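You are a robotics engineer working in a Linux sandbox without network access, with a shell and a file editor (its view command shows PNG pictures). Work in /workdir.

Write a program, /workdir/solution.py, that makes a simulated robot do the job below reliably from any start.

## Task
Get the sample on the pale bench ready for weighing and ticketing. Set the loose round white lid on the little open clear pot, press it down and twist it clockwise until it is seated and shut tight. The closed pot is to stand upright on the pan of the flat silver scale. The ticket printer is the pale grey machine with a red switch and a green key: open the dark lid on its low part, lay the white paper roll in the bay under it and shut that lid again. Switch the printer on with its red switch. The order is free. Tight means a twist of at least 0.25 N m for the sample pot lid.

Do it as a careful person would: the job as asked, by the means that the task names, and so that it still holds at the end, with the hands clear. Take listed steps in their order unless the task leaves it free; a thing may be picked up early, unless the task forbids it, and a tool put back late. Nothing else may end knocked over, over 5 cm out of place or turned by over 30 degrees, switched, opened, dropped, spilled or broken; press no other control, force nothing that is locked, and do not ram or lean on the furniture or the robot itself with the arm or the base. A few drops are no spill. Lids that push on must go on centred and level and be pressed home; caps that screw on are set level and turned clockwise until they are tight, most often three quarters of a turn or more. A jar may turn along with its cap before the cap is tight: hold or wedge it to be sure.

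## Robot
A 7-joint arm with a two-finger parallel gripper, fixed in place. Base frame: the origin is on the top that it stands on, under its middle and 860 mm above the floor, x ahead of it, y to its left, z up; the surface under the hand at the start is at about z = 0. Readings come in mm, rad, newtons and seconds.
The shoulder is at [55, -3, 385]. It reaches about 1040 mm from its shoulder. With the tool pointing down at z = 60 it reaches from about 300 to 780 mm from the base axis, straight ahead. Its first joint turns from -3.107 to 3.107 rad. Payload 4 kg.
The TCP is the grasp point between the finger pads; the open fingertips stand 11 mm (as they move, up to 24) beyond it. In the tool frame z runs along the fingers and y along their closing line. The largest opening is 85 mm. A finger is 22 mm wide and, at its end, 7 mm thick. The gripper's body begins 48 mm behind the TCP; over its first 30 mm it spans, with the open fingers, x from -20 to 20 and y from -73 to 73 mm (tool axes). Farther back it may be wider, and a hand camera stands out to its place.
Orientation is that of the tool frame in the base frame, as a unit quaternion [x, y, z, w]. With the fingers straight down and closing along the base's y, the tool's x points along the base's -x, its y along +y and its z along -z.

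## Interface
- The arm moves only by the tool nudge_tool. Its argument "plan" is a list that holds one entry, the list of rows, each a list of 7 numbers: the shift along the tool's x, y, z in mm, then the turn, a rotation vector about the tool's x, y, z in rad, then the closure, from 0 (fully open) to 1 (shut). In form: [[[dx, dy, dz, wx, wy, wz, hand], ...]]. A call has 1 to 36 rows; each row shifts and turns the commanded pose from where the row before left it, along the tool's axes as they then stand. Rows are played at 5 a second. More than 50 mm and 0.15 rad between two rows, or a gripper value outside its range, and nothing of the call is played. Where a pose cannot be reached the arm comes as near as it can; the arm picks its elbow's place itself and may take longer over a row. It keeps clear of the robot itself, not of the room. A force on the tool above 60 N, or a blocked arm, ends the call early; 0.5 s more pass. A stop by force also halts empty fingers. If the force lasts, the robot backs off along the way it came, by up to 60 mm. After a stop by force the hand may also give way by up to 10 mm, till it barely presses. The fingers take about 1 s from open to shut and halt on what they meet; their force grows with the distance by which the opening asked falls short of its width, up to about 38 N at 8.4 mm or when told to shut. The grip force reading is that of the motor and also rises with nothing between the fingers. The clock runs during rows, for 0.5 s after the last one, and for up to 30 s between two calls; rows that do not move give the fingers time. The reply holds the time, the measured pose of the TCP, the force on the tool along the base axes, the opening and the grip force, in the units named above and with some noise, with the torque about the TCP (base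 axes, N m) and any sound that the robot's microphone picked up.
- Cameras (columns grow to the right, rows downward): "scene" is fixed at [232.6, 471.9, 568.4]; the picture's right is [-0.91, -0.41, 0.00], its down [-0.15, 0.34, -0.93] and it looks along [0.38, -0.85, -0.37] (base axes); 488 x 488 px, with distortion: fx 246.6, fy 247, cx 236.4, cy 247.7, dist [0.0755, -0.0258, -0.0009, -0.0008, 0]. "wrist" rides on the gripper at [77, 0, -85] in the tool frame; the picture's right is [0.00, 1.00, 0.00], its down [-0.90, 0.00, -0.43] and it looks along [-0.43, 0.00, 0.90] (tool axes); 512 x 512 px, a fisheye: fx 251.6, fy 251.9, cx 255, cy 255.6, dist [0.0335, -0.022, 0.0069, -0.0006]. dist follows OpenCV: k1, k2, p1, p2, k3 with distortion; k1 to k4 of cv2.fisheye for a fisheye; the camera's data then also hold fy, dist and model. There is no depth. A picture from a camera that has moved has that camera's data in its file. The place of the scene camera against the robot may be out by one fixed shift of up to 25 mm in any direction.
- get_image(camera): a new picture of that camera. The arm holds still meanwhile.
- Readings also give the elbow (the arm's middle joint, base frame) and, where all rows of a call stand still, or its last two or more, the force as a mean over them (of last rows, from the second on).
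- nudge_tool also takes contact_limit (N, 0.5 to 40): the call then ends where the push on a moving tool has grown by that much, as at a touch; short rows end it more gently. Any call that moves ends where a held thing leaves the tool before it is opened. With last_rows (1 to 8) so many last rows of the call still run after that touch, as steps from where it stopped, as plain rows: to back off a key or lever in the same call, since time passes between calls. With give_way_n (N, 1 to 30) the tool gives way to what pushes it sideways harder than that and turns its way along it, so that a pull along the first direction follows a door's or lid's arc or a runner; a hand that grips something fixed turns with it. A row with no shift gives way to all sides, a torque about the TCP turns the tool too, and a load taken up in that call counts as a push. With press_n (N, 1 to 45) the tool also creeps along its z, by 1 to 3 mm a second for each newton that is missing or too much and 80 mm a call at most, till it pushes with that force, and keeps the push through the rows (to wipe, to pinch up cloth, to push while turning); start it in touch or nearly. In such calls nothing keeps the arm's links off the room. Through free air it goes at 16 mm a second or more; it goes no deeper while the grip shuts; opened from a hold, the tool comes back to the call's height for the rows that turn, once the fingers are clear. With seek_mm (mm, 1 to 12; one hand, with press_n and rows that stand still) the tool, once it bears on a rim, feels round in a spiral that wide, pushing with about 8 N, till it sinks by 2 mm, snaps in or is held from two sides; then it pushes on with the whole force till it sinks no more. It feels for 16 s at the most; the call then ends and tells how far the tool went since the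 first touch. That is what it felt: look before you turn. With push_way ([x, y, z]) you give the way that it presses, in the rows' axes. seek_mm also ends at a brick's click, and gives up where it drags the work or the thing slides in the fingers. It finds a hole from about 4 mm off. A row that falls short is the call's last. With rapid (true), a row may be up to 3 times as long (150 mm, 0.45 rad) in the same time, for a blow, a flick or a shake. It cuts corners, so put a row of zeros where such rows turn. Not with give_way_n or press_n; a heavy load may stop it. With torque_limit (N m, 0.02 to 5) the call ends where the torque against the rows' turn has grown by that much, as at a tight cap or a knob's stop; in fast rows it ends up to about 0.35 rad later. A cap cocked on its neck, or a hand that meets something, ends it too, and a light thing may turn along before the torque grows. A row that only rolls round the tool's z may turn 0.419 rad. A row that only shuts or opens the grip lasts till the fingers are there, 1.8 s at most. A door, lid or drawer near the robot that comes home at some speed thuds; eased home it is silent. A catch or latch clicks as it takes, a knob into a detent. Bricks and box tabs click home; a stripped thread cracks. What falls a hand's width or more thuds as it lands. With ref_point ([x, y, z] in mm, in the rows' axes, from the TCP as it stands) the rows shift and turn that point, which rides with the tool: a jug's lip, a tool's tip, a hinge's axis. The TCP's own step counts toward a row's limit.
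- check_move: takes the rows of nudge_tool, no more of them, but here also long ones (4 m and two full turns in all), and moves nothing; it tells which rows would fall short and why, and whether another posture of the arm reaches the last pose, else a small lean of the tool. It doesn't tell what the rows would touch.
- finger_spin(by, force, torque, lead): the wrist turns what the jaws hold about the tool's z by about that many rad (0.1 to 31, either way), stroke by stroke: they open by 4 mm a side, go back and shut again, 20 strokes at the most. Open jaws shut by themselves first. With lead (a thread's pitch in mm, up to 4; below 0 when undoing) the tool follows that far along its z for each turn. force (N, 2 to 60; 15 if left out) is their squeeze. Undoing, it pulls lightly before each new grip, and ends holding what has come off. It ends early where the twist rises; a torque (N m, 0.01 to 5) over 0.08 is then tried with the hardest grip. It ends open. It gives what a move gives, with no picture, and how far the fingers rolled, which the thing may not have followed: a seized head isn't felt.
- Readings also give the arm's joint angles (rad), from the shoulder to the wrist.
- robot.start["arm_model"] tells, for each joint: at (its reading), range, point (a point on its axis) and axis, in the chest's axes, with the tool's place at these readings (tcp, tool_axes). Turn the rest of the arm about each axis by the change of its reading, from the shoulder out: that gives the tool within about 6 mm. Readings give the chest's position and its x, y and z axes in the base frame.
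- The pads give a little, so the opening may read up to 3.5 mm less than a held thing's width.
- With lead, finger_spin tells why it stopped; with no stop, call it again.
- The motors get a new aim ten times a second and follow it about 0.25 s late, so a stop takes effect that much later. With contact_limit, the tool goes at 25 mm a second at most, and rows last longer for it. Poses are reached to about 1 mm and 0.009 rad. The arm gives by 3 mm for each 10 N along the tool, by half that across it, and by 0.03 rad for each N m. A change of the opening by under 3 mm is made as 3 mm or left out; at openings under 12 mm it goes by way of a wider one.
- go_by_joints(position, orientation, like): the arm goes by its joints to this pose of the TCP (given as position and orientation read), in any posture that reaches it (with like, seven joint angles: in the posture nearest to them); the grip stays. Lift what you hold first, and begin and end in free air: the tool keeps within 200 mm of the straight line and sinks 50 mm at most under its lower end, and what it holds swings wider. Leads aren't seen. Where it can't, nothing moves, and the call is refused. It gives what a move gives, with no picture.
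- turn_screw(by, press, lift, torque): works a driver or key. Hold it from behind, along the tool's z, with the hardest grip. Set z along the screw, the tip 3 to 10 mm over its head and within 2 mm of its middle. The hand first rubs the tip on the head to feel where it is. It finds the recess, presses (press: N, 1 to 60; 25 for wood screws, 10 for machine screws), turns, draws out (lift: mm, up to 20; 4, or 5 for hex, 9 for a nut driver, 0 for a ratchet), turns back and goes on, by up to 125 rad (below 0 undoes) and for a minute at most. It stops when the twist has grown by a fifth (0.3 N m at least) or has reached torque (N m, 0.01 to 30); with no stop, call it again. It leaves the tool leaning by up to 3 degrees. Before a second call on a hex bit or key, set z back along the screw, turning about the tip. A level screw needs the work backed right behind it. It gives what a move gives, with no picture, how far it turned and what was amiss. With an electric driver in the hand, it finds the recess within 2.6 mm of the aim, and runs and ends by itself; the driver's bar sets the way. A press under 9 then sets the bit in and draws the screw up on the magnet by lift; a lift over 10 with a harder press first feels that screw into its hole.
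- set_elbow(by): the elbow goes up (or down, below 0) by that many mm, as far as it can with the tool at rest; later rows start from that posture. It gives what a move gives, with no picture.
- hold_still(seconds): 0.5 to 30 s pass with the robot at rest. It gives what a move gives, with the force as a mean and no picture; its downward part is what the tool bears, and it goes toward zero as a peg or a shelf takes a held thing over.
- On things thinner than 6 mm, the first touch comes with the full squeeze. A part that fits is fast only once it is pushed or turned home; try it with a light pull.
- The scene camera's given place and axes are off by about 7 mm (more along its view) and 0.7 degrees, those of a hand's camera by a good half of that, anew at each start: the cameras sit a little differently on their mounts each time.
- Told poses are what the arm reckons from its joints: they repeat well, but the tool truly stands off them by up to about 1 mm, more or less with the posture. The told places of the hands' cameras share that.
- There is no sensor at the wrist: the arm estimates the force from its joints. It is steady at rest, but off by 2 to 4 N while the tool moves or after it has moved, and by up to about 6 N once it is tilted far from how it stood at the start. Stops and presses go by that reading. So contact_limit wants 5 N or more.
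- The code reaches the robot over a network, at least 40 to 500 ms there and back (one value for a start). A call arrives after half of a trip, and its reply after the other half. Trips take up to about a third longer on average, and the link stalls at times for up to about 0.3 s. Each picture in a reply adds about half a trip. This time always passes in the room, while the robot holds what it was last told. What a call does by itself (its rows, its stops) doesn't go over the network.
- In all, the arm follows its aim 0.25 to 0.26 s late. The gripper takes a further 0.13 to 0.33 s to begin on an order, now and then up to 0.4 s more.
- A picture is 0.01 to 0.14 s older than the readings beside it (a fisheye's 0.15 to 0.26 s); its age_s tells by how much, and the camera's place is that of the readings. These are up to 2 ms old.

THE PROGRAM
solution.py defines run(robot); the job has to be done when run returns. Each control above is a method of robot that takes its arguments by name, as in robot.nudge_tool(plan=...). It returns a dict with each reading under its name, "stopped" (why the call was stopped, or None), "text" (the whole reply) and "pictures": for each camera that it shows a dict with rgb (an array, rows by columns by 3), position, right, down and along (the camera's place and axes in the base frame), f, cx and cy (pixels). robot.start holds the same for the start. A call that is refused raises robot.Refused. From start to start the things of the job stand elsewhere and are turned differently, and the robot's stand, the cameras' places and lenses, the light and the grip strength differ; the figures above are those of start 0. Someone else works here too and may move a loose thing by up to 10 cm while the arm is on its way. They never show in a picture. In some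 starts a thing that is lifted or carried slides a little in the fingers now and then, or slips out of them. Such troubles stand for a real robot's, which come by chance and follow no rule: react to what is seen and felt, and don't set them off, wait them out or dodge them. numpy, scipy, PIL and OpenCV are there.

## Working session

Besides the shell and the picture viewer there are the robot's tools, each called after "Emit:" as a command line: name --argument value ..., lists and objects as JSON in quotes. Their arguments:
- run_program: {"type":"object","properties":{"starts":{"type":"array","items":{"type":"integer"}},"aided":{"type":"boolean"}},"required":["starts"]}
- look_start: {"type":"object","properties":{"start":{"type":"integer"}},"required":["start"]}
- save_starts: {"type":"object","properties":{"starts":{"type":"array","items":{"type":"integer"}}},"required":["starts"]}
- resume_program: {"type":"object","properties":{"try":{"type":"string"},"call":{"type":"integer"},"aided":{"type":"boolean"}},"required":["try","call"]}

Start 0 reads:
time_s: 0.0
position: [231.7, -363.1, 402.7]
orientation: [0.0, 1.0, -0.001, 0.0]
force: [0.0, 0.0, 0.0]
wrist_torque: [0.0, 0.0, 0.0]
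width: 85.3
gripper_force: 0.1
joint angles: [-1.082, 0.234, 0.065, 1.602, -0.014, 1.306, -1.995]
elbow: [101.1, -89.0, 794.1]
chest position: [0.1, -0.1, 384.8]
chest axes: [[1.0, 0.0, 0.0], [0.0, 1.0, 0.0], [0.0, 0.0, 1.0]]
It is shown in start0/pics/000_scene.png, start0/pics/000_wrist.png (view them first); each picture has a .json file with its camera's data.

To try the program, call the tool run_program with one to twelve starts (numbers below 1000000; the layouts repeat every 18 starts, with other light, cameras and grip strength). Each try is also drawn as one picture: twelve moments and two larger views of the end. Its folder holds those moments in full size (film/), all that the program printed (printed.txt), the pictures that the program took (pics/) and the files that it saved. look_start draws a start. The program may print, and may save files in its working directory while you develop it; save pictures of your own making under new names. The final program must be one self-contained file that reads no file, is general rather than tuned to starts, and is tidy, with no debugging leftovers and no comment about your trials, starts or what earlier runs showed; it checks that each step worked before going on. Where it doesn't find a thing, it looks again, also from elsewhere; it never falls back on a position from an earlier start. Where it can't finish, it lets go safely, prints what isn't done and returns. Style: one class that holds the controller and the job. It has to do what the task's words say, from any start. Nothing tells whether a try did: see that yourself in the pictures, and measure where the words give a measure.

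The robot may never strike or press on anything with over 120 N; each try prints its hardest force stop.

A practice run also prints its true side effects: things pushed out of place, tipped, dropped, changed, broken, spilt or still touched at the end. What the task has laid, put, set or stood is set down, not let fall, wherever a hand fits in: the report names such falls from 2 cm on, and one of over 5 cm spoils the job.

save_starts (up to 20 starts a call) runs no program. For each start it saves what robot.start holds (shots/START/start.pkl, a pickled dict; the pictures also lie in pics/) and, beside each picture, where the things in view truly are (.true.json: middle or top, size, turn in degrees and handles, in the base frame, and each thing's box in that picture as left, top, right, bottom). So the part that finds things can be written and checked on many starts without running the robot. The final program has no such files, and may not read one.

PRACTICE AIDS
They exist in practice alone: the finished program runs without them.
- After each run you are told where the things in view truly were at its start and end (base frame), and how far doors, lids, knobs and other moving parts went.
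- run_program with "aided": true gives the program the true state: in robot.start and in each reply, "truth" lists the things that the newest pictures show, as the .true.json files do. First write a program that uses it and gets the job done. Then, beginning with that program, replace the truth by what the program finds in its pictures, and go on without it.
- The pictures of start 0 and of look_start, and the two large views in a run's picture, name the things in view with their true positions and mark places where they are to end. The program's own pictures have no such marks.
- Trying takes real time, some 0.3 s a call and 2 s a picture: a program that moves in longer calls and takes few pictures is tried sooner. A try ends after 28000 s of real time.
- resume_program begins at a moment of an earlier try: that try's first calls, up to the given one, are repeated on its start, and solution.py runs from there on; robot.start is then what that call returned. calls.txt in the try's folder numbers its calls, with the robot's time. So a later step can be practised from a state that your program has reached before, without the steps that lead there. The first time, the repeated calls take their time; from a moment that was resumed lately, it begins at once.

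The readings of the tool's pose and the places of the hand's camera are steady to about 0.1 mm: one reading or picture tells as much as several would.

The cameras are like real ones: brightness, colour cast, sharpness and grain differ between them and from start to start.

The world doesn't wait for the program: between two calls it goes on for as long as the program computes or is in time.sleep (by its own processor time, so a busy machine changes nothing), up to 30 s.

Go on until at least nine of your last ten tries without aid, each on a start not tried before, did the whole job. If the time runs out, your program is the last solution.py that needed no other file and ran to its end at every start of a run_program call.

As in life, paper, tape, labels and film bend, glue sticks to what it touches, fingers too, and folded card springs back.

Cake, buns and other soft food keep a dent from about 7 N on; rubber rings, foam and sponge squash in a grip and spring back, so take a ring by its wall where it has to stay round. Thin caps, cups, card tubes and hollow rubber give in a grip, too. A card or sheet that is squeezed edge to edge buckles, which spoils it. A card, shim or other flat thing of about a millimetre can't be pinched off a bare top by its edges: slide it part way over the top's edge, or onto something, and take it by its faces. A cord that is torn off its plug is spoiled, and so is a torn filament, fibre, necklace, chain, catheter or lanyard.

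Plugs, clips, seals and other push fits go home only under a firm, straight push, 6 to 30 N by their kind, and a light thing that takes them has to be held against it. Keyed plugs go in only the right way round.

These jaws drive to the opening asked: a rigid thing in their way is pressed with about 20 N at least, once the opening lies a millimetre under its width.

```bash
cd /workdir && ls -laR . | head -50 && cat start0/pics/*.json && nproc && free -g && python3 -c "import cv2, scipy, numpy; print(cv2.__version__, scipy.__version__, numpy.__version__)"; python3 --version; pip list 2>/dev/null
```

```text
.:
total 16
drwxr-xr-x  4 agent agent 4096 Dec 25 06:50 .
drwxr-xr-x 22 root  root  4096 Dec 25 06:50 ..
drwxr-xr-x  2 agent agent 4096 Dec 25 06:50 pics
drwxr-xr-x  3 agent agent 4096 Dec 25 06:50 start0

./pics:
total 8
drwxr-xr-x 2 agent agent 4096 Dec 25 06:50 .
drwxr-xr-x 4 agent agent 4096 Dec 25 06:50 ..

./start0:
total 12
drwxr-xr-x 3 agent agent 4096 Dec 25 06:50 .
drwxr-xr-x 4 agent agent 4096 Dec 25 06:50 ..
drwxr-xr-x 2 agent agent 4096 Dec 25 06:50 pics

./start0/pics:
total 696
drwxr-xr-x 2 agent agent   4096 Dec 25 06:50 .
drwxr-xr-x 3 agent agent   4096 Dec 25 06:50 ..
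-rw-r--r-- 1 agent agent    275 Jan  1  1970 000_scene.json
-rw-r--r-- 1 agent agent 326465 Jan  1  1970 000_scene.png
-rw-r--r-- 1 agent agent    270 Jan  1  1970 000_wrist.json
-rw-r--r-- 1 agent agent 365153 Jan  1  1970 000_wrist.png
{"position": [232.6, 471.9, 568.4], "right": [-0.9117, -0.4109, 0.0], "down": [-0.1524, 0.338, -0.9287], "along": [0.3816, -0.8467, -0.3708], "f": 246.6, "cx": 236.4, "cy": 247.7, "fy": 247.0, "dist": [0.0755, -0.0258, -0.0009, -0.0008, 0], "model": "radial", "age_s": 0.029}{"position": [155.4, -362.8, 487.0], "right": [0.0011, 1.0, -0.0017], "down": [0.9025, -0.0002, 0.4308], "along": [0.4308, -0.002, -0.9025], "f": 251.6, "cx": 255.0, "cy": 255.6, "fy": 251.9, "dist": [0.0335, -0.022, 0.0069, -0.0006], "model": "fisheye", "age_s": 0.214}2
               total        used        free      shared  buff/cache   available
Mem:               3           0           3           0           0           3
Swap:              0           0           0
4.12.0 1.16.1 2.3.5
Python 3.13.15
```

View /workdir/start0/pics/000_scene.png

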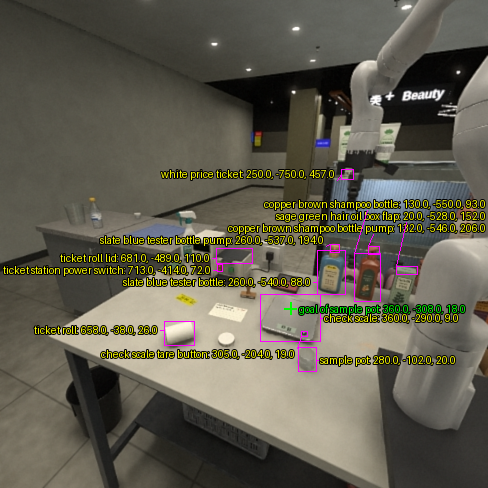

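View /workdir/start0/pics/000_wrist.png

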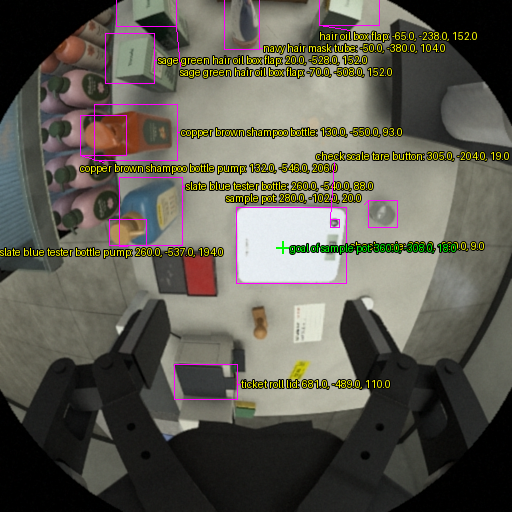

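Emit:
save_starts --starts '[0,1,2,3,4,5,6,7,8,9,10,11,12,13,14,15,16,17]'

```text
shots/0: start.pkl, pics/000_scene.true.json, pics/000_wrist.true.json
shots/1: start.pkl, pics/000_scene.true.json, pics/000_wrist.true.json
shots/2: start.pkl, pics/000_scene.true.json, pics/000_wrist.true.json
shots/3: start.pkl, pics/000_scene.true.json, pics/000_wrist.true.json
shots/4: start.pkl, pics/000_scene.true.json, pics/000_wrist.true.json
shots/5: start.pkl, pics/000_scene.true.json, pics/000_wrist.true.json
shots/6: start.pkl, pics/000_scene.true.json, pics/000_wrist.true.json
shots/7: start.pkl, pics/000_scene.true.json, pics/000_wrist.true.json
shots/8: start.pkl, pics/000_scene.true.json, pics/000_wrist.true.json
shots/9: start.pkl, pics/000_scene.true.json, pics/000_wrist.true.json
shots/10: start.pkl, pics/000_scene.true.json, pics/000_wrist.true.json
shots/11: start.pkl, pics/000_scene.true.json, pics/000_wrist.true.json
shots/12: start.pkl, pics/000_scene.true.json, pics/000_wrist.true.json
shots/13: start.pkl, pics/000_scene.true.json, pics/000_wrist.true.json
shots/14: start.pkl, pics/000_scene.true.json, pics/000_wrist.true.json
shots/15: start.pkl, pics/000_scene.true.json, pics/000_wrist.true.json
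shots/16: start.pkl, pics/000_scene.true.json, pics/000_wrist.true.json
shots/17: start.pkl, pics/000_scene.true.json, pics/000_wrist.true.json
```

```bash
cd /workdir && ls -R shots/0 && cat shots/0/pics/000_scene.true.json && echo && cat shots/0/pics/000_wrist.true.json && python3 -c "
import pickle
d=pickle.load(open('shots/0/start.pkl','rb'))
for k,v in d.items():
    if k=='pictures':
        for c,p in v.items(): print(c,{a:(b if a!='rgb' else b.shape) for a,b in p.items()})
    else: print(k,v)
"
```

```text
shots/0:
pics
start.pkl

shots/0/pics:
000_scene.json
000_scene.png
000_scene.true.json
000_wrist.json
000_wrist.png
000_wrist.true.json
{"time_s": 0.0, "things": [{"name": "sample pot", "centre": [280.0, -102.0, 20.0], "size": [45.0, 45.0, 40.0], "yaw": 30.0, "tilt": 0, "foot_top_z": [0.0, 40.0], "box": [298, 347, 316, 371]}, {"name": "check scale pan", "top": [360.0, -308.0, 18.0], "size": [146.0, 140.0], "yaw": 180.0}, {"name": "ticket roll lid", "centre": [681.0, -489.0, 110.0], "handles": [[680.0, -413.0, 110.0]], "moves": "turns", "axis": [1.0, 0.0, 0.0], "pivot": [740.0, -553.0, 110.0], "now": -0.0, "shut_open": [0.0, 105.0], "box": [216, 248, 252, 263]}, {"name": "ticket roll", "centre": [658.0, -38.0, 26.0], "size": [78.0, 52.0, 52.0], "yaw": 48.0, "tilt": 0, "foot_top_z": [0.0, 52.0], "box": [164, 321, 194, 345]}, {"name": "ticket station power switch", "centre": [713.0, -414.0, 72.0], "handles": [[713.0, -409.0, 82.0]], "moves": "turns", "axis": [1.0, 0.0, 0.0], "pivot": [713.0, -415.0, 72.0], "now": -8.0, "shut_open": [-8.0, 8.0], "box": [217, 264, 222, 271]}, {"name": "slate blue tester bottle pump", "centre": [260.0, -537.0, 194.0], "handles": [[260.0, -540.0, 203.0]], "moves": "slides", "axis": [0.0, 0.0, -1.0], "now": -0.0, "shut_open": [0.0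, 8.0], "box": [330, 244, 339, 252]}, {"name": "copper brown shampoo bottle pump", "centre": [132.0, -546.0, 206.0], "handles": [[130.0, -550.0, 212.0]], "moves": "slides", "axis": [0.0, 0.0, -1.0], "now": -0.0, "shut_open": [0.0, 8.0], "box": [368, 246, 379, 254]}, {"name": "sage green hair oil box flap", "centre": [20.0, -528.0, 152.0], "handles": [[22.0, -510.0, 153.0]], "moves": "turns", "axis": [0.99, -0.1, 0.0], "pivot": [18.0, -552.0, 153.0], "now": -0.0, "shut_open": [0.0, 160.0], "box": [396, 266, 417, 274]}, {"name": "slate blue tester bottle", "centre": [260.0, -540.0, 88.0], "size": [86.0, 54.0, 176.0], "yaw": -180.0, "tilt": 0, "foot_top_z": [0.0, 177.0], "box": [317, 250, 345, 294]}, {"name": "copper brown shampoo bottle", "centre": [130.0, -550.0, 93.0], "size": [61.0, 60.0, 186.0], "yaw": 180.0, "tilt": 0, "foot_top_z": [0.0, 186.0], "box": [354, 253, 380, 301]}, {"name": "white price ticket", "centre": [250.0, -750.0, 457.0], "size": [76.0, 42.0, 1.0], "yaw": -180.0, "tilt": 90, "foot_top_z": [436.0, 478.0], "box": [341, 169, 353, 179]}, {"name": "hair oil box flap", "centre": [-65.0, -238.0, 152.0], "handles": [[-61.0, -220.0, 153.0]], "moves": "turns", "axis": [0.98, -0.17, 0.0], "pivot": [-69.0, -262.0, 153.0], "now": -0.0, "shut_open": [0.0, 160.0]}, {"name": "check scale", "centre": [360.0, -290.0, 9.0], "size": [170.0, 220.0, 18.0], "yaw": 180.0, "tilt": 0, "foot_top_z": [0.0, 18.0], "box": [260, 294, 320, 341]}, {"name": "sage green hair oil box flap", "centre": [-70.0, -508.0, 152.0], "handles": [[-73.0, -490.0, 153.0]], "moves": "turns", "axis": [0.99, 0.14, 0.0], "pivot": [-67.0, -532.0, 153.0], "now": -0.0, "shut_open": [0.0, 160.0]}, {"name": "check scale tare button", "centre": [305.0, -204.0, 19.0], "handles": [[305.0, -204.0, 21.0]], "moves":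 "slides", "axis": [0.0, 0.0, -1.0], "now": -0.0, "shut_open": [0.0, 2.0], "box": [301, 331, 307, 336]}, {"name": "navy hair mask tube", "centre": [-50.0, -380.0, 104.0], "size": [70.0, 45.0, 193.0], "yaw": -168.0, "tilt": 0, "foot_top_z": [7.0, 200.0]}]}
{"time_s": 0.0, "things": [{"name": "sample pot", "centre": [280.0, -102.0, 20.0], "size": [45.0, 45.0, 40.0], "yaw": 30.0, "tilt": 0, "foot_top_z": [0.0, 40.0], "box": [368, 200, 397, 227]}, {"name": "check scale pan", "top": [360.0, -308.0, 18.0], "size": [146.0, 140.0], "yaw": 180.0}, {"name": "ticket roll lid", "centre": [681.0, -489.0, 110.0], "handles": [[680.0, -413.0, 110.0]], "moves": "turns", "axis": [1.0, 0.0, 0.0], "pivot": [740.0, -553.0, 110.0], "now": -0.0, "shut_open": [0.0, 105.0], "box": [174, 364, 237, 399]}, {"name": "ticket roll", "centre": [658.0, -38.0, 26.0], "size": [78.0, 52.0, 52.0], "yaw": 48.0, "tilt": 0, "foot_top_z": [0.0, 52.0]}, {"name": "ticket station power switch", "centre": [713.0, -414.0, 72.0], "handles": [[713.0, -409.0, 82.0]], "moves": "turns", "axis": [1.0, 0.0, 0.0], "pivot": [713.0, -415.0, 72.0], "now": -8.0, "shut_open": [-8.0, 8.0]}, {"name": "slate blue tester bottle pump", "centre": [260.0, -537.0, 194.0], "handles": [[260.0, -540.0, 203.0]], "moves": "slides", "axis": [0.0, 0.0, -1.0], "now": -0.0, "shut_open": [0.0, 8.0], "box": [109, 219, 146, 245]}, {"name": "copper brown shampoo bottle pump", "centre": [132.0, -546.0, 206.0], "handles": [[130.0, -550.0, 212.0]], "moves": "slides", "axis": [0.0, 0.0, -1.0], "now": -0.0, "shut_open": [0.0, 8.0], "box": [80, 115, 126, 155]}, {"name": "sage green hair oil box flap", "centre": [20.0, -528.0, 152.0], "handles": [[22.0, -510.0, 153.0]], "moves": "turns", "axis": [0.99, -0.1, 0.0], "pivot": [18.0, -552.0, 153.0], "now": -0.0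, "shut_open": [0.0, 160.0], "box": [105, 33, 154, 83]}, {"name": "slate blue tester bottle", "centre": [260.0, -540.0, 88.0], "size": [86.0, 54.0, 176.0], "yaw": -180.0, "tilt": 0, "foot_top_z": [0.0, 177.0], "box": [119, 177, 182, 245]}, {"name": "copper brown shampoo bottle", "centre": [130.0, -550.0, 93.0], "size": [61.0, 60.0, 186.0], "yaw": 180.0, "tilt": 0, "foot_top_z": [0.0, 186.0], "box": [94, 104, 177, 160]}, {"name": "white price ticket", "centre": [250.0, -750.0, 457.0], "size": [76.0, 42.0, 1.0], "yaw": -180.0, "tilt": 90, "foot_top_z": [436.0, 478.0]}, {"name": "hair oil box flap", "centre": [-65.0, -238.0, 152.0], "handles": [[-61.0, -220.0, 153.0]], "moves": "turns", "axis": [0.98, -0.17, 0.0], "pivot": [-69.0, -262.0, 153.0], "now": -0.0, "shut_open": [0.0, 160.0], "box": [319, -21, 379, 25]}, {"name": "check scale", "centre": [360.0, -290.0, 9.0], "size": [170.0, 220.0, 18.0], "yaw": 180.0, "tilt": 0, "foot_top_z": [0.0, 18.0], "box": [236, 207, 346, 283]}, {"name": "sage green hair oil box flap", "centre": [-70.0, -508.0, 152.0], "handles": [[-73.0, -490.0, 153.0]], "moves": "turns", "axis": [0.99, 0.14, 0.0], "pivot": [-67.0, -532.0, 153.0], "now": -0.0, "shut_open": [0.0, 160.0], "box": [116, -21, 176, 26]}, {"name": "check scale tare button", "centre": [305.0, -204.0, 19.0], "handles": [[305.0, -204.0, 21.0]], "moves": "slides", "axis": [0.0, 0.0, -1.0], "now": -0.0, "shut_open": [0.0, 2.0], "box": [330, 219, 339, 227]}, {"name": "navy hair mask tube", "centre": [-50.0, -380.0, 104.0], "size": [70.0, 45.0, 193.0], "yaw": -168.0, "tilt": 0, "foot_top_z": [7.0, 200.0], "box": [224, -36, 259, 49]}]}stopped None
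text time_s: 0.0
position: [231.7, -363.1, 402.7]
orientation: [0.0, 1.0, -0.001, 0.0]
force: [0.0, 0.0, 0.0]
wrist_torque: [0.0, 0.0, 0.0]
width: 85.3
gripper_force: 0.1
joint angles: [-1.082, 0.234, 0.065, 1.602, -0.014, 1.306, -1.995]
elbow: [101.1, -89.0, 794.1]
chest position: [0.1, -0.1, 384.8]
chest axes: [[1.0, 0.0, 0.0], [0.0, 1.0, 0.0], [0.0, 0.0, 1.0]]
time_s 0.0
position [231.7, -363.1, 402.7]
orientation [0.0, 1.0, -0.001, 0.0]
force [0.0, 0.0, 0.0]
wrist_torque [0.0, 0.0, 0.0]
width 85.3
gripper_force 0.1
joint angles [-1.082, 0.234, 0.065, 1.602, -0.014, 1.306, -1.995]
elbow [101.1, -89.0, 794.1]
chest position [0.1, -0.1, 384.8]
chest axes [[1.0, 0.0, 0.0], [0.0, 1.0, 0.0], [0.0, 0.0, 1.0]]
scene {'position': array([232.6, 471.9, 568.4]), 'right': array([-0.9117, -0.4109,  0.    ]), 'down': array([-0.1524,  0.338 , -0.9287]), 'along': array([ 0.3816, -0.8467, -0.3708]), 'f': 246.6, 'cx': 236.4, 'cy': 247.7, 'fy': 247.0, 'dist': array([ 0.0755, -0.0258, -0.0009, -0.0008,  0.    ]), 'model': 'radial', 'age_s': 0.029, 'rgb': (488, 488, 3)}
wrist {'position': array([ 155.4, -362.8,  487. ]), 'right': array([ 0.0011,  1.    , -0.0017]), 'down': array([ 9.025e-01, -2.000e-04,  4.308e-01]), 'along': array([ 0.4308, -0.002 , -0.9025]), 'f': 251.6, 'cx': 255.0, 'cy': 255.6, 'fy': 251.9, 'dist': array([ 0.0335, -0.022 ,  0.0069, -0.0006]), 'model': 'fisheye', 'age_s': 0.214, 'rgb': (512, 512, 3)}
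arm_model {'at': [-1.08141, 0.23318, 0.0637, 1.60169, -0.01466, 1.30568, -1.99474], 'range': [[-3.05433, 3.05433], [-2.19911, 2.19911], [-3.05433, 3.05433], [0.03491, 2.53073], [-3.05433, 3.05433], [-2.04204, 2.04204], [-3.05433, 3.05433]], 'point': [[60.0, 0.0, -128.3], [55.3, -2.5, 0.0], [72.5, -48.4, 204.7], [101.1, -88.7, 409.3], [189.6, -269.5, 354.9], [231.8, -362.7, 327.3], [231.9, -362.9, 159.9]], 'axis': [[0.0, 0.0, 1.0], [0.8826, 0.47, 0.0], [-0.1086, 0.2039, -0.9729], [0.91, 0.4144, -0.0147], [-0.3966, 0.8802, 0.2606], [0.9117, 0.4109, -0.0006], [0.0, 0.0015, 1.0]], 'slides': [False, False, False, False, False, False, False], 'tcp': [231.9, -363.1, 17.8], 'tool_axes': [[-1.0, 0.0005, 0.0], [0.0005, 1.0, -0.0015], [0.0, -0.0015, -1.0]]}
```

```bash
cd /workdir && mkdir -p dev && cat > dev/summ.py <<'E'
import pickle, json, numpy as np
from PIL import Image
for s in range(18):
    d=pickle.load(open(f'shots/{s}/start.pkl','rb'))
    T={}
    for c in ['scene','wrist']:
        for t in json.load(open(f'shots/{s}/pics/000_{c}.true.json'))['things']:
            T.setdefault(t['name'],t)
    print('---',s,d['position'],d['orientation'],d['joint angles'], d['pictures']['scene']['position'], d['pictures']['scene']['rgb'].shape, d['pictures']['wrist']['rgb'].shape)
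    for n,t in T.items():
        if any(k in n for k in ['sample','scale','ticket ']):
            print('   ',{k:v for k,v in t.items() if k not in('box','moves','tilt')})
    print('   others:',[(n,t['centre']) for n,t in T.items() if not any(k in n for k in ['sample','scale','ticket ','pump','flap'])])
E
python3 dev/summ.py
```

```text
--- 0 [231.7, -363.1, 402.7] [0.0, 1.0, -0.001, 0.0] [-1.082, 0.234, 0.065, 1.602, -0.014, 1.306, -1.995] [232.6 471.9 568.4] (488, 488, 3) (512, 512, 3)
    {'name': 'sample pot', 'centre': [280.0, -102.0, 20.0], 'size': [45.0, 45.0, 40.0], 'yaw': 30.0, 'foot_top_z': [0.0, 40.0]}
    {'name': 'check scale pan', 'top': [360.0, -308.0, 18.0], 'size': [146.0, 140.0], 'yaw': 180.0}
    {'name': 'ticket roll lid', 'centre': [681.0, -489.0, 110.0], 'handles': [[680.0, -413.0, 110.0]], 'axis': [1.0, 0.0, 0.0], 'pivot': [740.0, -553.0, 110.0], 'now': -0.0, 'shut_open': [0.0, 105.0]}
    {'name': 'ticket roll', 'centre': [658.0, -38.0, 26.0], 'size': [78.0, 52.0, 52.0], 'yaw': 48.0, 'foot_top_z': [0.0, 52.0]}
    {'name': 'ticket station power switch', 'centre': [713.0, -414.0, 72.0], 'handles': [[713.0, -409.0, 82.0]], 'axis': [1.0, 0.0, 0.0], 'pivot': [713.0, -415.0, 72.0], 'now': -8.0, 'shut_open': [-8.0, 8.0]}
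    {'name': 'check scale', 'centre': [360.0, -290.0, 9.0], 'size': [170.0, 220.0, 18.0], 'yaw': 180.0, 'foot_top_z': [0.0, 18.0]}
    {'name': 'check scale tare button', 'centre': [305.0, -204.0, 19.0], 'handles': [[305.0, -204.0, 21.0]], 'axis': [0.0, 0.0, -1.0], 'now': -0.0, 'shut_open': [0.0, 2.0]}
   others: [('slate blue tester bottle', [260.0, -540.0, 88.0]), ('copper brown shampoo bottle', [130.0, -550.0, 93.0]), ('white price ticket', [250.0, -750.0, 457.0]), ('navy hair mask tube', [-50.0, -380.0, 104.0])]
--- 1 [403.6, -303.6, 416.3] [0.001, 1.0, -0.001, 0.001] [-0.473, 0.365, 0.379, 1.391, -0.134, 1.407, -2.293] [227.4 621.5 565.5] (488, 488, 3) (512, 512, 3)
    {'name': 'sample pot', 'centre': [581.0, 38.0, 20.0], 'size': [45.0, 45.0, 40.0], 'yaw': -107.0, 'foot_top_z': [0.0, 40.0]}
    {'name': 'check scale pan', 'top': [410.0, -258.0, 18.0], 'size': [146.0, 140.0], 'yaw': 180.0}
    {'name': 'ticket roll lid', 'centre': [731.0, -439.0, 110.0], 'handles': [[730.0, -363.0, 110.0]], 'axis': [1.0, 0.0, 0.0], 'pivot': [790.0, -503.0, 110.0], 'now': -0.0, 'shut_open': [0.0, 105.0]}
    {'name': 'ticket roll', 'centre': [690.0, -76.0, 26.0], 'size': [78.0, 52.0, 52.0], 'yaw': 152.0, 'foot_top_z': [0.0, 52.0]}
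    {'name': 'ticket station power switch', 'centre': [763.0, -364.0, 72.0], 'handles': [[763.0, -359.0, 82.0]], 'axis': [1.0, 0.0, 0.0], 'pivot': [763.0, -365.0, 72.0], 'now': -8.0, 'shut_open': [-8.0, 8.0]}
    {'name': 'check scale', 'centre': [410.0, -240.0, 9.0], 'size': [170.0, 220.0, 18.0], 'yaw': 180.0, 'foot_top_z': [0.0, 18.0]}
    {'name': 'check scale tare button', 'centre': [355.0, -154.0, 19.0], 'handles': [[355.0, -154.0, 21.0]], 'axis': [0.0, 0.0, -1.0], 'now': -0.0, 'shut_open': [0.0, 2.0]}
   others: [('slate blue tester bottle', [310.0, -490.0, 88.0]), ('white price ticket', [300.0, -700.0, 457.0]), ('rubber stamp', [600.0, -300.0, 39.0]), ('ink pad', [480.0, -470.0, 8.0]), ('copper brown shampoo bottle', [180.0, -500.0, 93.0])]
--- 2 [208.2, -409.9, 433.4] [0.001, 1.0, 0.0, -0.001] [-1.175, 0.3, 0.072, 1.412, -0.021, 1.433, -1.897] [ 63.9 628.5 719.6] (488, 488, 3) (512, 512, 3)
    {'name': 'sample pot', 'centre': [381.0, 85.0, 20.0], 'size': [45.0, 45.0, 40.0], 'yaw': 97.0, 'foot_top_z': [0.0, 40.0]}
    {'name': 'check scale pan', 'top': [360.0, -258.0, 18.0], 'size': [146.0, 140.0], 'yaw': 180.0}
    {'name': 'ticket roll lid', 'centre': [681.0, -439.0, 110.0], 'handles': [[680.0, -363.0, 110.0]], 'axis': [1.0, 0.0, 0.0], 'pivot': [740.0, -503.0, 110.0], 'now': -0.0, 'shut_open': [0.0, 105.0]}
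    {'name': 'ticket roll', 'centre': [679.0, -1.0, 26.0], 'size': [78.0, 52.0, 52.0], 'yaw': -174.0, 'foot_top_z': [0.0, 52.0]}
   others: [('white price ticket', [250.0, -700.0, 457.0]), ('white scalp cream tube', [215.0, -740.0, 559.0]), ('slate blue tester bottle', [260.0, -490.0, 88.0]), ('copper brown shampoo bottle', [130.0, -500.0, 93.0]), ('sage green hair oil box', [20.0, -480.0, 76.0])]
--- 3 [449.1, 145.1, 461.6] [0.001, 1.0, 0.001, 0.001] [-0.272, 0.368, -0.93, 1.377, 0.293, 1.538, 2.505] [232.2 622.5 566.8] (488, 488, 3) (512, 512, 3)
    {'name': 'sample pot', 'centre': [275.0, 137.0, 20.0], 'size': [45.0, 45.0, 40.0], 'yaw': 178.0, 'foot_top_z': [0.0, 40.0]}
    {'name': 'check scale pan', 'top': [410.0, -258.0, 18.0], 'size': [146.0, 140.0], 'yaw': 180.0}
    {'name': 'ticket roll lid', 'centre': [731.0, -439.0, 110.0], 'handles': [[730.0, -363.0, 110.0]], 'axis': [1.0, 0.0, 0.0], 'pivot': [790.0, -503.0, 110.0], 'now': -0.0, 'shut_open': [0.0, 105.0]}
    {'name': 'ticket roll', 'centre': [783.0, -33.0, 26.0], 'size': [78.0, 52.0, 52.0], 'yaw': 55.0, 'foot_top_z': [0.0, 52.0]}
    {'name': 'ticket station power switch', 'centre': [763.0, -364.0, 72.0], 'handles': [[763.0, -359.0, 82.0]], 'axis': [1.0, 0.0, 0.0], 'pivot': [763.0, -365.0, 72.0], 'now': -8.0, 'shut_open': [-8.0, 8.0]}
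   others: []
--- 4 [266.5, -402.5, 395.6] [0.001, 1.0, 0.0, 0.0] [-1.04, 0.356, 0.086, 1.454, -0.03, 1.333, -2.014] [232.5 621.8 568.6] (488, 488, 3) (512, 512, 3)
    {'name': 'sample pot', 'centre': [346.0, 10.0, 20.0], 'size': [45.0, 45.0, 40.0], 'yaw': -87.0, 'foot_top_z': [0.0, 40.0]}
    {'name': 'check scale pan', 'top': [360.0, -258.0, 18.0], 'size': [146.0, 140.0], 'yaw': 180.0}
    {'name': 'ticket roll lid', 'centre': [681.0, -439.0, 110.0], 'handles': [[680.0, -363.0, 110.0]], 'axis': [1.0, 0.0, 0.0], 'pivot': [740.0, -503.0, 110.0], 'now': -0.0, 'shut_open': [0.0, 105.0]}
    {'name': 'ticket roll', 'centre': [618.0, 111.0, 26.0], 'size': [78.0, 52.0, 52.0], 'yaw': -103.0, 'foot_top_z': [0.0, 52.0]}
    {'name': 'ticket station power switch', 'centre': [713.0, -364.0, 72.0], 'handles': [[713.0, -359.0, 82.0]], 'axis': [1.0, 0.0, 0.0], 'pivot': [713.0, -365.0, 72.0], 'now': -8.0, 'shut_open': [-8.0, 8.0]}
   others: [('white price ticket', [250.0, -700.0, 457.0]), ('slate blue tester bottle', [260.0, -490.0, 88.0]), ('copper brown shampoo bottle', [130.0, -500.0, 93.0]), ('white scalp cream tube', [215.0, -740.0, 559.0]), ('sage green hair oil box', [20.0, -480.0, 76.0]), ('ink pad', [430.0, -470.0, 8.0])]
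--- 5 [315.8, -334.0, 465.8] [0.001, 1.0, 0.0, 0.0] [-0.597, 0.262, 0.442, 1.379, -0.11, 1.525, -2.114] [231.7 619.8 573.8] (488, 488, 3) (512, 512, 3)
    {'name': 'sample pot', 'centre': [421.0, -77.0, 20.0], 'size': [45.0, 45.0, 40.0], 'yaw': -110.0, 'foot_top_z': [0.0, 40.0]}
    {'name': 'check scale pan', 'top': [410.0, -258.0, 18.0], 'size': [146.0, 140.0], 'yaw': 180.0}
    {'name': 'ticket roll lid', 'centre': [731.0, -439.0, 110.0], 'handles': [[730.0, -363.0, 110.0]], 'axis': [1.0, 0.0, 0.0], 'pivot': [790.0, -503.0, 110.0], 'now': -0.0, 'shut_open': [0.0, 105.0]}
    {'name': 'ticket roll', 'centre': [893.0, -10.0, 26.0], 'size': [78.0, 52.0, 52.0], 'yaw': -74.0, 'foot_top_z': [0.0, 52.0]}
    {'name': 'ticket station power switch', 'centre': [763.0, -364.0, 72.0], 'handles': [[763.0, -359.0, 82.0]], 'axis': [1.0, 0.0, 0.0], 'pivot': [763.0, -365.0, 72.0], 'now': -8.0, 'shut_open': [-8.0, 8.0]}
   others: [('white price ticket', [300.0, -700.0, 457.0]), ('white scalp cream tube', [340.0, -740.0, 559.0]), ('slate blue tester bottle', [310.0, -490.0, 88.0]), ('copper brown shampoo bottle', [180.0, -500.0, 93.0])]
--- 6 [488.6, -238.2, 383.6] [0.001, 1.0, 0.0, 0.001] [-0.15, 0.483, 0.586, 1.361, -0.265, 1.375, -2.407] [400.3 469.8 567. ] (488, 488, 3) (512, 512, 3)
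    {'name': 'sample pot', 'centre': [403.0, -67.0, 20.0], 'size': [45.0, 45.0, 40.0], 'yaw': -116.0, 'foot_top_z': [0.0, 40.0]}
    {'name': 'check scale pan', 'top': [360.0, -258.0, 18.0], 'size': [146.0, 140.0], 'yaw': 180.0}
    {'name': 'ticket roll lid', 'centre': [681.0, -439.0, 110.0], 'handles': [[680.0, -363.0, 110.0]], 'axis': [1.0, 0.0, 0.0], 'pivot': [740.0, -503.0, 110.0], 'now': -0.0, 'shut_open': [0.0, 105.0]}
    {'name': 'ticket roll', 'centre': [737.0, 87.0, 26.0], 'size': [78.0, 52.0, 52.0], 'yaw': 117.0, 'foot_top_z': [0.0, 52.0]}
    {'name': 'ticket station power switch', 'centre': [713.0, -364.0, 72.0], 'handles': [[713.0, -359.0, 82.0]], 'axis': [1.0, 0.0, 0.0], 'pivot': [713.0, -365.0, 72.0], 'now': -8.0, 'shut_open': [-8.0, 8.0]}
    {'name': 'check scale', 'centre': [360.0, -240.0, 9.0], 'size': [170.0, 220.0, 18.0], 'yaw': 180.0, 'foot_top_z': [0.0, 18.0]}
    {'name': 'check scale tare button', 'centre': [305.0, -154.0, 19.0], 'handles': [[305.0, -154.0, 21.0]], 'axis': [0.0, 0.0, -1.0], 'now': -0.0, 'shut_open': [0.0, 2.0]}
    {'name': 'sample pot lid', 'centre': [520.0, -40.0, 6.0], 'size': [51.0, 51.0, 12.0], 'yaw': 180.0, 'foot_top_z': [0.0, 12.0]}
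    {'name': 'price ticket station plug', 'centre': [540.0, -558.0, 85.0], 'size': [36.0, 40.0, 43.0], 'yaw': 180.0, 'foot_top_z': [65.0, 105.0]}
   others: [('rubber stamp', [550.0, -300.0, 39.0]), ('green print key', [658.0, -365.0, 73.0]), ('return slip card', [580.0, -175.0, 0.0]), ('ink pad', [430.0, -470.0, 8.0])]
--- 7 [331.0, -313.0, 408.2] [0.0, 1.0, 0.0, 0.0] [-0.817, 0.26, 0.058, 1.548, -0.016, 1.335, -2.267] [232.1 478.7 718.3] (488, 488, 3) (512, 512, 3)
    {'name': 'sample pot', 'centre': [277.0, 140.0, 20.0], 'size': [45.0, 45.0, 40.0], 'yaw': -86.0, 'foot_top_z': [0.0, 40.0]}
    {'name': 'check scale pan', 'top': [360.0, -258.0, 18.0], 'size': [146.0, 140.0], 'yaw': 180.0}
    {'name': 'ticket roll lid', 'centre': [681.0, -439.0, 110.0], 'handles': [[680.0, -363.0, 110.0]], 'axis': [1.0, 0.0, 0.0], 'pivot': [740.0, -503.0, 110.0], 'now': -0.0, 'shut_open': [0.0, 105.0]}
    {'name': 'ticket roll', 'centre': [683.0, -23.0, 26.0], 'size': [78.0, 52.0, 52.0], 'yaw': 53.0, 'foot_top_z': [0.0, 52.0]}
    {'name': 'ticket station power switch', 'centre': [713.0, -364.0, 72.0], 'handles': [[713.0, -359.0, 82.0]], 'axis': [1.0, 0.0, 0.0], 'pivot': [713.0, -365.0, 72.0], 'now': -8.0, 'shut_open': [-8.0, 8.0]}
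    {'name': 'check scale', 'centre': [360.0, -240.0, 9.0], 'size': [170.0, 220.0, 18.0], 'yaw': 180.0, 'foot_top_z': [0.0, 18.0]}
    {'name': 'check scale tare button', 'centre': [305.0, -154.0, 19.0], 'handles': [[305.0, -154.0, 21.0]], 'axis': [0.0, 0.0, -1.0], 'now': -0.0, 'shut_open': [0.0, 2.0]}
   others: [('slate blue tester bottle', [260.0, -490.0, 88.0]), ('white price ticket', [250.0, -700.0, 457.0]), ('copper brown shampoo bottle', [130.0, -500.0, 93.0]), ('ink pad', [430.0, -470.0, 8.0]), ('rubber stamp', [550.0, -300.0, 39.0])]
--- 8 [471.0, 271.0, 424.0] [-0.001, 1.0, 0.0, 0.0] [0.414, 0.461, -0.281, 1.222, 0.124, 1.477, 2.464] [236.3 627.8 562.2] (488, 488, 3) (512, 512, 3)
    {'name': 'sample pot', 'centre': [365.0, 394.0, 20.0], 'size': [45.0, 45.0, 40.0], 'yaw': 122.0, 'foot_top_z': [0.0, 40.0]}
    {'name': 'check scale pan', 'top': [437.0, 1.0, 18.0], 'size': [146.0, 140.0], 'yaw': -135.0}
    {'name': 'ticket roll lid', 'centre': [792.0, 101.0, 110.0], 'handles': [[737.0, 154.0, 110.0]], 'axis': [0.71, 0.71, 0.0], 'pivot': [879.0, 97.0, 110.0], 'now': -0.0, 'shut_open': [0.0, 105.0]}
    {'name': 'ticket roll', 'centre': [638.0, 445.0, 26.0], 'size': [78.0, 52.0, 52.0], 'yaw': -106.0, 'foot_top_z': [0.0, 52.0]}
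    {'name': 'ticket station power switch', 'centre': [762.0, 176.0, 72.0], 'handles': [[758.0, 180.0, 82.0]], 'axis': [0.71, 0.71, 0.0], 'pivot': [762.0, 176.0, 72.0], 'now': -8.0, 'shut_open': [-8.0, 8.0]}
    {'name': 'sample pot lid', 'centre': [396.0, 269.0, 6.0], 'size': [51.0, 51.0, 12.0], 'yaw': -135.0, 'foot_top_z': [0.0, 12.0]}
   others: [('return slip card', [534.0, 216.0, 0.0]), ('rubber stamp', [601.0, 106.0, 39.0])]
--- 9 [392.2, -239.5, 432.3] [0.0, 1.0, 0.001, 0.0] [-0.342, 0.241, 0.374, 1.508, -0.089, 1.41, -2.421] [397.5 474.7 719.4] (488, 488, 3) (512, 512, 3)
    {'name': 'sample pot', 'centre': [168.0, -250.0, 20.0], 'size': [45.0, 45.0, 40.0], 'yaw': 99.0, 'foot_top_z': [0.0, 40.0]}
    {'name': 'check scale pan', 'top': [72.0, -508.0, 18.0], 'size': [146.0, 140.0], 'yaw': 135.0}
    {'name': 'ticket roll lid', 'centre': [172.0, -863.0, 110.0], 'handles': [[224.0, -808.0, 110.0]], 'axis': [0.71, -0.71, 0.0], 'pivot': [168.0, -950.0, 110.0], 'now': -0.0, 'shut_open': [0.0, 105.0]}
    {'name': 'ticket roll', 'centre': [625.0, -576.0, 26.0], 'size': [78.0, 52.0, 52.0], 'yaw': 15.0, 'foot_top_z': [0.0, 52.0]}
    {'name': 'ticket station power switch', 'centre': [247.0, -832.0, 72.0], 'handles': [[250.0, -829.0, 82.0]], 'axis': [0.71, -0.71, 0.0], 'pivot': [246.0, -833.0, 72.0], 'now': -8.0, 'shut_open': [-8.0, 8.0]}
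   others: []
--- 10 [428.9, 308.2, 394.3] [0.0, 1.0, 0.0, 0.0] [0.586, 0.433, -0.169, 1.349, 0.072, 1.367, 2.388] [ 74.  493.7 558.6] (488, 488, 3) (512, 512, 3)
    {'name': 'sample pot', 'centre': [182.0, 226.0, 20.0], 'size': [45.0, 45.0, 40.0], 'yaw': 132.0, 'foot_top_z': [0.0, 40.0]}
    {'name': 'check scale pan', 'top': [437.0, 72.0, 18.0], 'size': [146.0, 140.0], 'yaw': -135.0}
    {'name': 'ticket roll lid', 'centre': [792.0, 172.0, 110.0], 'handles': [[738.0, 224.0, 110.0]], 'axis': [0.71, 0.71, 0.0], 'pivot': [879.0, 168.0, 110.0], 'now': -0.0, 'shut_open': [0.0, 105.0]}
    {'name': 'ticket roll', 'centre': [432.0, 612.0, 26.0], 'size': [78.0, 52.0, 52.0], 'yaw': -153.0, 'foot_top_z': [0.0, 52.0]}
    {'name': 'ticket station power switch', 'centre': [762.0, 247.0, 72.0], 'handles': [[758.0, 250.0, 82.0]], 'axis': [0.71, 0.71, 0.0], 'pivot': [762.0, 246.0, 72.0], 'now': -8.0, 'shut_open': [-8.0, 8.0]}
    {'name': 'sample pot lid', 'centre': [396.0, 339.0, 6.0], 'size': [51.0, 51.0, 12.0], 'yaw': -135.0, 'foot_top_z': [0.0, 12.0]}
    {'name': 'check scale tare button', 'centre': [325.0, 107.0, 19.0], 'handles': [[325.0, 107.0, 21.0]], 'axis': [0.0, 0.0, -1.0], 'now': -0.0, 'shut_open': [0.0, 2.0]}
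    {'name': 'check scale', 'centre': [424.0, 85.0, 9.0], 'size': [170.0, 220.0, 18.0], 'yaw': -135.0, 'foot_top_z': [0.0, 18.0]}
   others: [('return slip card', [534.0, 286.0, 0.0]), ('rubber stamp', [601.0, 177.0, 39.0]), ('green print key', [723.0, 207.0, 73.0])]
--- 11 [502.7, 205.9, 428.9] [0.0, 1.0, 0.0, 0.0] [0.061, 0.508, -0.656, 1.216, 0.302, 1.513, 2.47] [222.9 476.6 717.3] (488, 488, 3) (512, 512, 3)
    {'name': 'sample pot', 'centre': [437.0, -51.0, 20.0], 'size': [45.0, 45.0, 40.0], 'yaw': 146.0, 'foot_top_z': [0.0, 40.0]}
    {'name': 'check scale pan', 'top': [360.0, -258.0, 18.0], 'size': [146.0, 140.0], 'yaw': 180.0}
    {'name': 'ticket roll lid', 'centre': [681.0, -439.0, 110.0], 'handles': [[680.0, -363.0, 110.0]], 'axis': [1.0, 0.0, 0.0], 'pivot': [740.0, -503.0, 110.0], 'now': -0.0, 'shut_open': [0.0, 105.0]}
    {'name': 'ticket roll', 'centre': [670.0, 62.0, 26.0], 'size': [78.0, 52.0, 52.0], 'yaw': -110.0, 'foot_top_z': [0.0, 52.0]}
    {'name': 'ticket station power switch', 'centre': [713.0, -364.0, 72.0], 'handles': [[713.0, -359.0, 82.0]], 'axis': [1.0, 0.0, 0.0], 'pivot': [713.0, -365.0, 72.0], 'now': -8.0, 'shut_open': [-8.0, 8.0]}
   others: []
--- 12 [430.7, 88.4, 474.5] [0.002, 1.0, 0.0, 0.001] [-0.543, 0.302, -1.063, 1.44, 0.264, 1.55, 2.634] [ 223.8 -622.5  722.4] (488, 488, 3) (512, 512, 3)
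    {'name': 'sample pot', 'centre': [694.0, -13.0, 20.0], 'size': [45.0, 45.0, 40.0], 'yaw': 120.0, 'foot_top_z': [0.0, 40.0]}
    {'name': 'check scale pan', 'top': [540.0, 258.0, 18.0], 'size': [146.0, 140.0], 'yaw': 0.0}
    {'name': 'ticket roll lid', 'centre': [219.0, 439.0, 110.0], 'handles': [[220.0, 363.0, 110.0]], 'axis': [-1.0, 0.0, 0.0], 'pivot': [160.0, 503.0, 110.0], 'now': -0.0, 'shut_open': [0.0, 105.0]}
    {'name': 'ticket roll', 'centre': [322.0, -61.0, 26.0], 'size': [78.0, 52.0, 52.0], 'yaw': 171.0, 'foot_top_z': [0.0, 52.0]}
    {'name': 'ticket station power switch', 'centre': [187.0, 364.0, 72.0], 'handles': [[187.0, 359.0, 82.0]], 'axis': [-1.0, 0.0, 0.0], 'pivot': [187.0, 365.0, 72.0], 'now': -8.0, 'shut_open': [-8.0, 8.0]}
   others: []
--- 13 [495.8, 222.6, 430.1] [0.0, 1.0, 0.0, 0.0] [0.154, 0.487, -0.55, 1.213, 0.248, 1.504, 2.477] [238.7 634.7 717.9] (488, 488, 3) (512, 512, 3)
    {'name': 'sample pot', 'centre': [244.0, 149.0, 20.0], 'size': [45.0, 45.0, 40.0], 'yaw': 87.0, 'foot_top_z': [0.0, 40.0]}
    {'name': 'check scale pan', 'top': [437.0, 72.0, 18.0], 'size': [146.0, 140.0], 'yaw': -135.0}
    {'name': 'ticket roll lid', 'centre': [792.0, 172.0, 110.0], 'handles': [[737.0, 224.0, 110.0]], 'axis': [0.71, 0.71, 0.0], 'pivot': [879.0, 168.0, 110.0], 'now': -0.0, 'shut_open': [0.0, 105.0]}
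    {'name': 'ticket roll', 'centre': [573.0, 488.0, 26.0], 'size': [78.0, 52.0, 52.0], 'yaw': -6.0, 'foot_top_z': [0.0, 52.0]}
    {'name': 'ticket station power switch', 'centre': [762.0, 247.0, 72.0], 'handles': [[758.0, 250.0, 82.0]], 'axis': [0.71, 0.71, 0.0], 'pivot': [762.0, 246.0, 72.0], 'now': -8.0, 'shut_open': [-8.0, 8.0]}
    {'name': 'check scale', 'centre': [424.0, 85.0, 9.0], 'size': [170.0, 220.0, 18.0], 'yaw': -135.0, 'foot_top_z': [0.0, 18.0]}
    {'name': 'sample pot lid', 'centre': [396.0, 339.0, 6.0], 'size': [51.0, 51.0, 12.0], 'yaw': -135.0, 'foot_top_z': [0.0, 12.0]}
   others: [('rubber stamp', [601.0, 177.0, 39.0]), ('green print key', [723.0, 207.0, 73.0]), ('return slip card', [534.0, 286.0, 0.0])]
--- 14 [521.1, 134.6, 429.9] [0.0, 1.0, 0.0, 0.0] [-0.281, 0.616, -1.087, 1.237, 0.536, 1.585, 2.431] [ 64.6 626.7 722.2] (488, 488, 3) (512, 512, 3)
    {'name': 'sample pot', 'centre': [410.0, 88.0, 20.0], 'size': [45.0, 45.0, 40.0], 'yaw': 3.0, 'foot_top_z': [0.0, 40.0]}
    {'name': 'check scale pan', 'top': [410.0, -258.0, 18.0], 'size': [146.0, 140.0], 'yaw': 180.0}
    {'name': 'ticket roll lid', 'centre': [731.0, -439.0, 110.0], 'handles': [[730.0, -363.0, 110.0]], 'axis': [1.0, 0.0, 0.0], 'pivot': [790.0, -503.0, 110.0], 'now': -0.0, 'shut_open': [0.0, 105.0]}
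    {'name': 'ticket roll', 'centre': [925.0, -49.0, 26.0], 'size': [78.0, 52.0, 52.0], 'yaw': -127.0, 'foot_top_z': [0.0, 52.0]}
    {'name': 'ticket station power switch', 'centre': [763.0, -364.0, 72.0], 'handles': [[763.0, -359.0, 82.0]], 'axis': [1.0, 0.0, 0.0], 'pivot': [763.0, -365.0, 72.0], 'now': -8.0, 'shut_open': [-8.0, 8.0]}
   others: []
--- 15 [513.6, 177.2, 422.4] [0.0, 1.0, 0.0, 0.0] [-0.04, 0.524, -0.728, 1.237, 0.339, 1.501, 2.501] [ 64.4 474.2 565.6] (488, 488, 3) (512, 512, 3)
    {'name': 'sample pot', 'centre': [386.0, 118.0, 20.0], 'size': [45.0, 45.0, 40.0], 'yaw': 160.0, 'foot_top_z': [0.0, 40.0]}
    {'name': 'check scale pan', 'top': [360.0, -258.0, 18.0], 'size': [146.0, 140.0], 'yaw': 180.0}
    {'name': 'ticket roll lid', 'centre': [681.0, -439.0, 110.0], 'handles': [[680.0, -363.0, 110.0]], 'axis': [1.0, 0.0, 0.0], 'pivot': [740.0, -503.0, 110.0], 'now': -0.0, 'shut_open': [0.0, 105.0]}
    {'name': 'ticket roll', 'centre': [914.0, -16.0, 26.0], 'size': [78.0, 52.0, 52.0], 'yaw': -84.0, 'foot_top_z': [0.0, 52.0]}
    {'name': 'ticket station power switch', 'centre': [713.0, -364.0, 72.0], 'handles': [[713.0, -359.0, 82.0]], 'axis': [1.0, 0.0, 0.0], 'pivot': [713.0, -365.0, 72.0], 'now': -8.0, 'shut_open': [-8.0, 8.0]}
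   others: []
--- 16 [425.7, -337.9, 420.0] [0.0, 1.0, -0.001, 0.0] [-0.506, 0.466, 0.41, 1.234, -0.18, 1.477, -2.248] [ 71.4 625.  576.4] (488, 488, 3) (512, 512, 3)
    {'name': 'sample pot', 'centre': [426.0, 61.0, 20.0], 'size': [45.0, 45.0, 40.0], 'yaw': -5.0, 'foot_top_z': [0.0, 40.0]}
    {'name': 'check scale pan', 'top': [360.0, -258.0, 18.0], 'size': [146.0, 140.0], 'yaw': 180.0}
    {'name': 'ticket roll lid', 'centre': [681.0, -439.0, 110.0], 'handles': [[680.0, -363.0, 110.0]], 'axis': [1.0, 0.0, 0.0], 'pivot': [740.0, -503.0, 110.0], 'now': -0.0, 'shut_open': [0.0, 105.0]}
    {'name': 'ticket roll', 'centre': [614.0, 43.0, 26.0], 'size': [78.0, 52.0, 52.0], 'yaw': -102.0, 'foot_top_z': [0.0, 52.0]}
    {'name': 'price ticket station plug', 'centre': [540.0, -558.0, 85.0], 'size': [36.0, 40.0, 43.0], 'yaw': 180.0, 'foot_top_z': [65.0, 105.0]}
    {'name': 'check scale', 'centre': [360.0, -240.0, 9.0], 'size': [170.0, 220.0, 18.0], 'yaw': 180.0, 'foot_top_z': [0.0, 18.0]}
   others: [('white price ticket', [250.0, -700.0, 457.0]), ('slate blue tester bottle', [260.0, -490.0, 88.0]), ('rubber stamp', [550.0, -300.0, 39.0]), ('green print key', [658.0, -365.0, 73.0]), ('ink pad', [430.0, -470.0, 8.0]), ('white scalp cream tube', [290.0, -740.0, 559.0])]
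--- 17 [-31.5, -375.0, 456.1] [0.0, 1.0, 0.0, 0.0] [-1.759, 0.173, 0.068, 1.504, -0.012, 1.463, -1.314] [398.1 472.1 562.8] (488, 488, 3) (512, 512, 3)
    {'name': 'sample pot', 'centre': [207.0, -200.0, 20.0], 'size': [45.0, 45.0, 40.0], 'yaw': -16.0, 'foot_top_z': [0.0, 40.0]}
    {'name': 'check scale pan', 'top': [72.0, -437.0, 18.0], 'size': [146.0, 140.0], 'yaw': 135.0}
    {'name': 'ticket roll lid', 'centre': [172.0, -792.0, 110.0], 'handles': [[224.0, -738.0, 110.0]], 'axis': [0.71, -0.71, 0.0], 'pivot': [168.0, -879.0, 110.0], 'now': -0.0, 'shut_open': [0.0, 105.0]}
    {'name': 'ticket roll', 'centre': [571.0, -486.0, 26.0], 'size': [78.0, 52.0, 52.0], 'yaw': -171.0, 'foot_top_z': [0.0, 52.0]}
   others: [('white price ticket', [-318.0, -671.0, 457.0]), ('slate blue tester bottle', [-163.0, -530.0, 88.0]), ('copper brown shampoo bottle', [-262.0, -445.0, 93.0])]
```

```bash
cd /workdir && cat > dev/mont.py <<'E'
import pickle, json, numpy as np
from PIL import Image
for c in ['scene','wrist']:
  for k in range(3):
    ims=[]
    for s in range(6*k,6*k+6):
        d=pickle.load(open(f'shots/{s}/start.pkl','rb'))
        ims.append(np.array(Image.fromarray(d['pictures'][c]['rgb']).resize((600,600),Image.LANCZOS)))
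    Image.fromarray(np.vstack([np.hstack(ims[:3]),np.hstack(ims[3:])])).save(f'dev/m_{c}{k}.png')
E
python3 dev/mont.py
```

```text
(no output)
```

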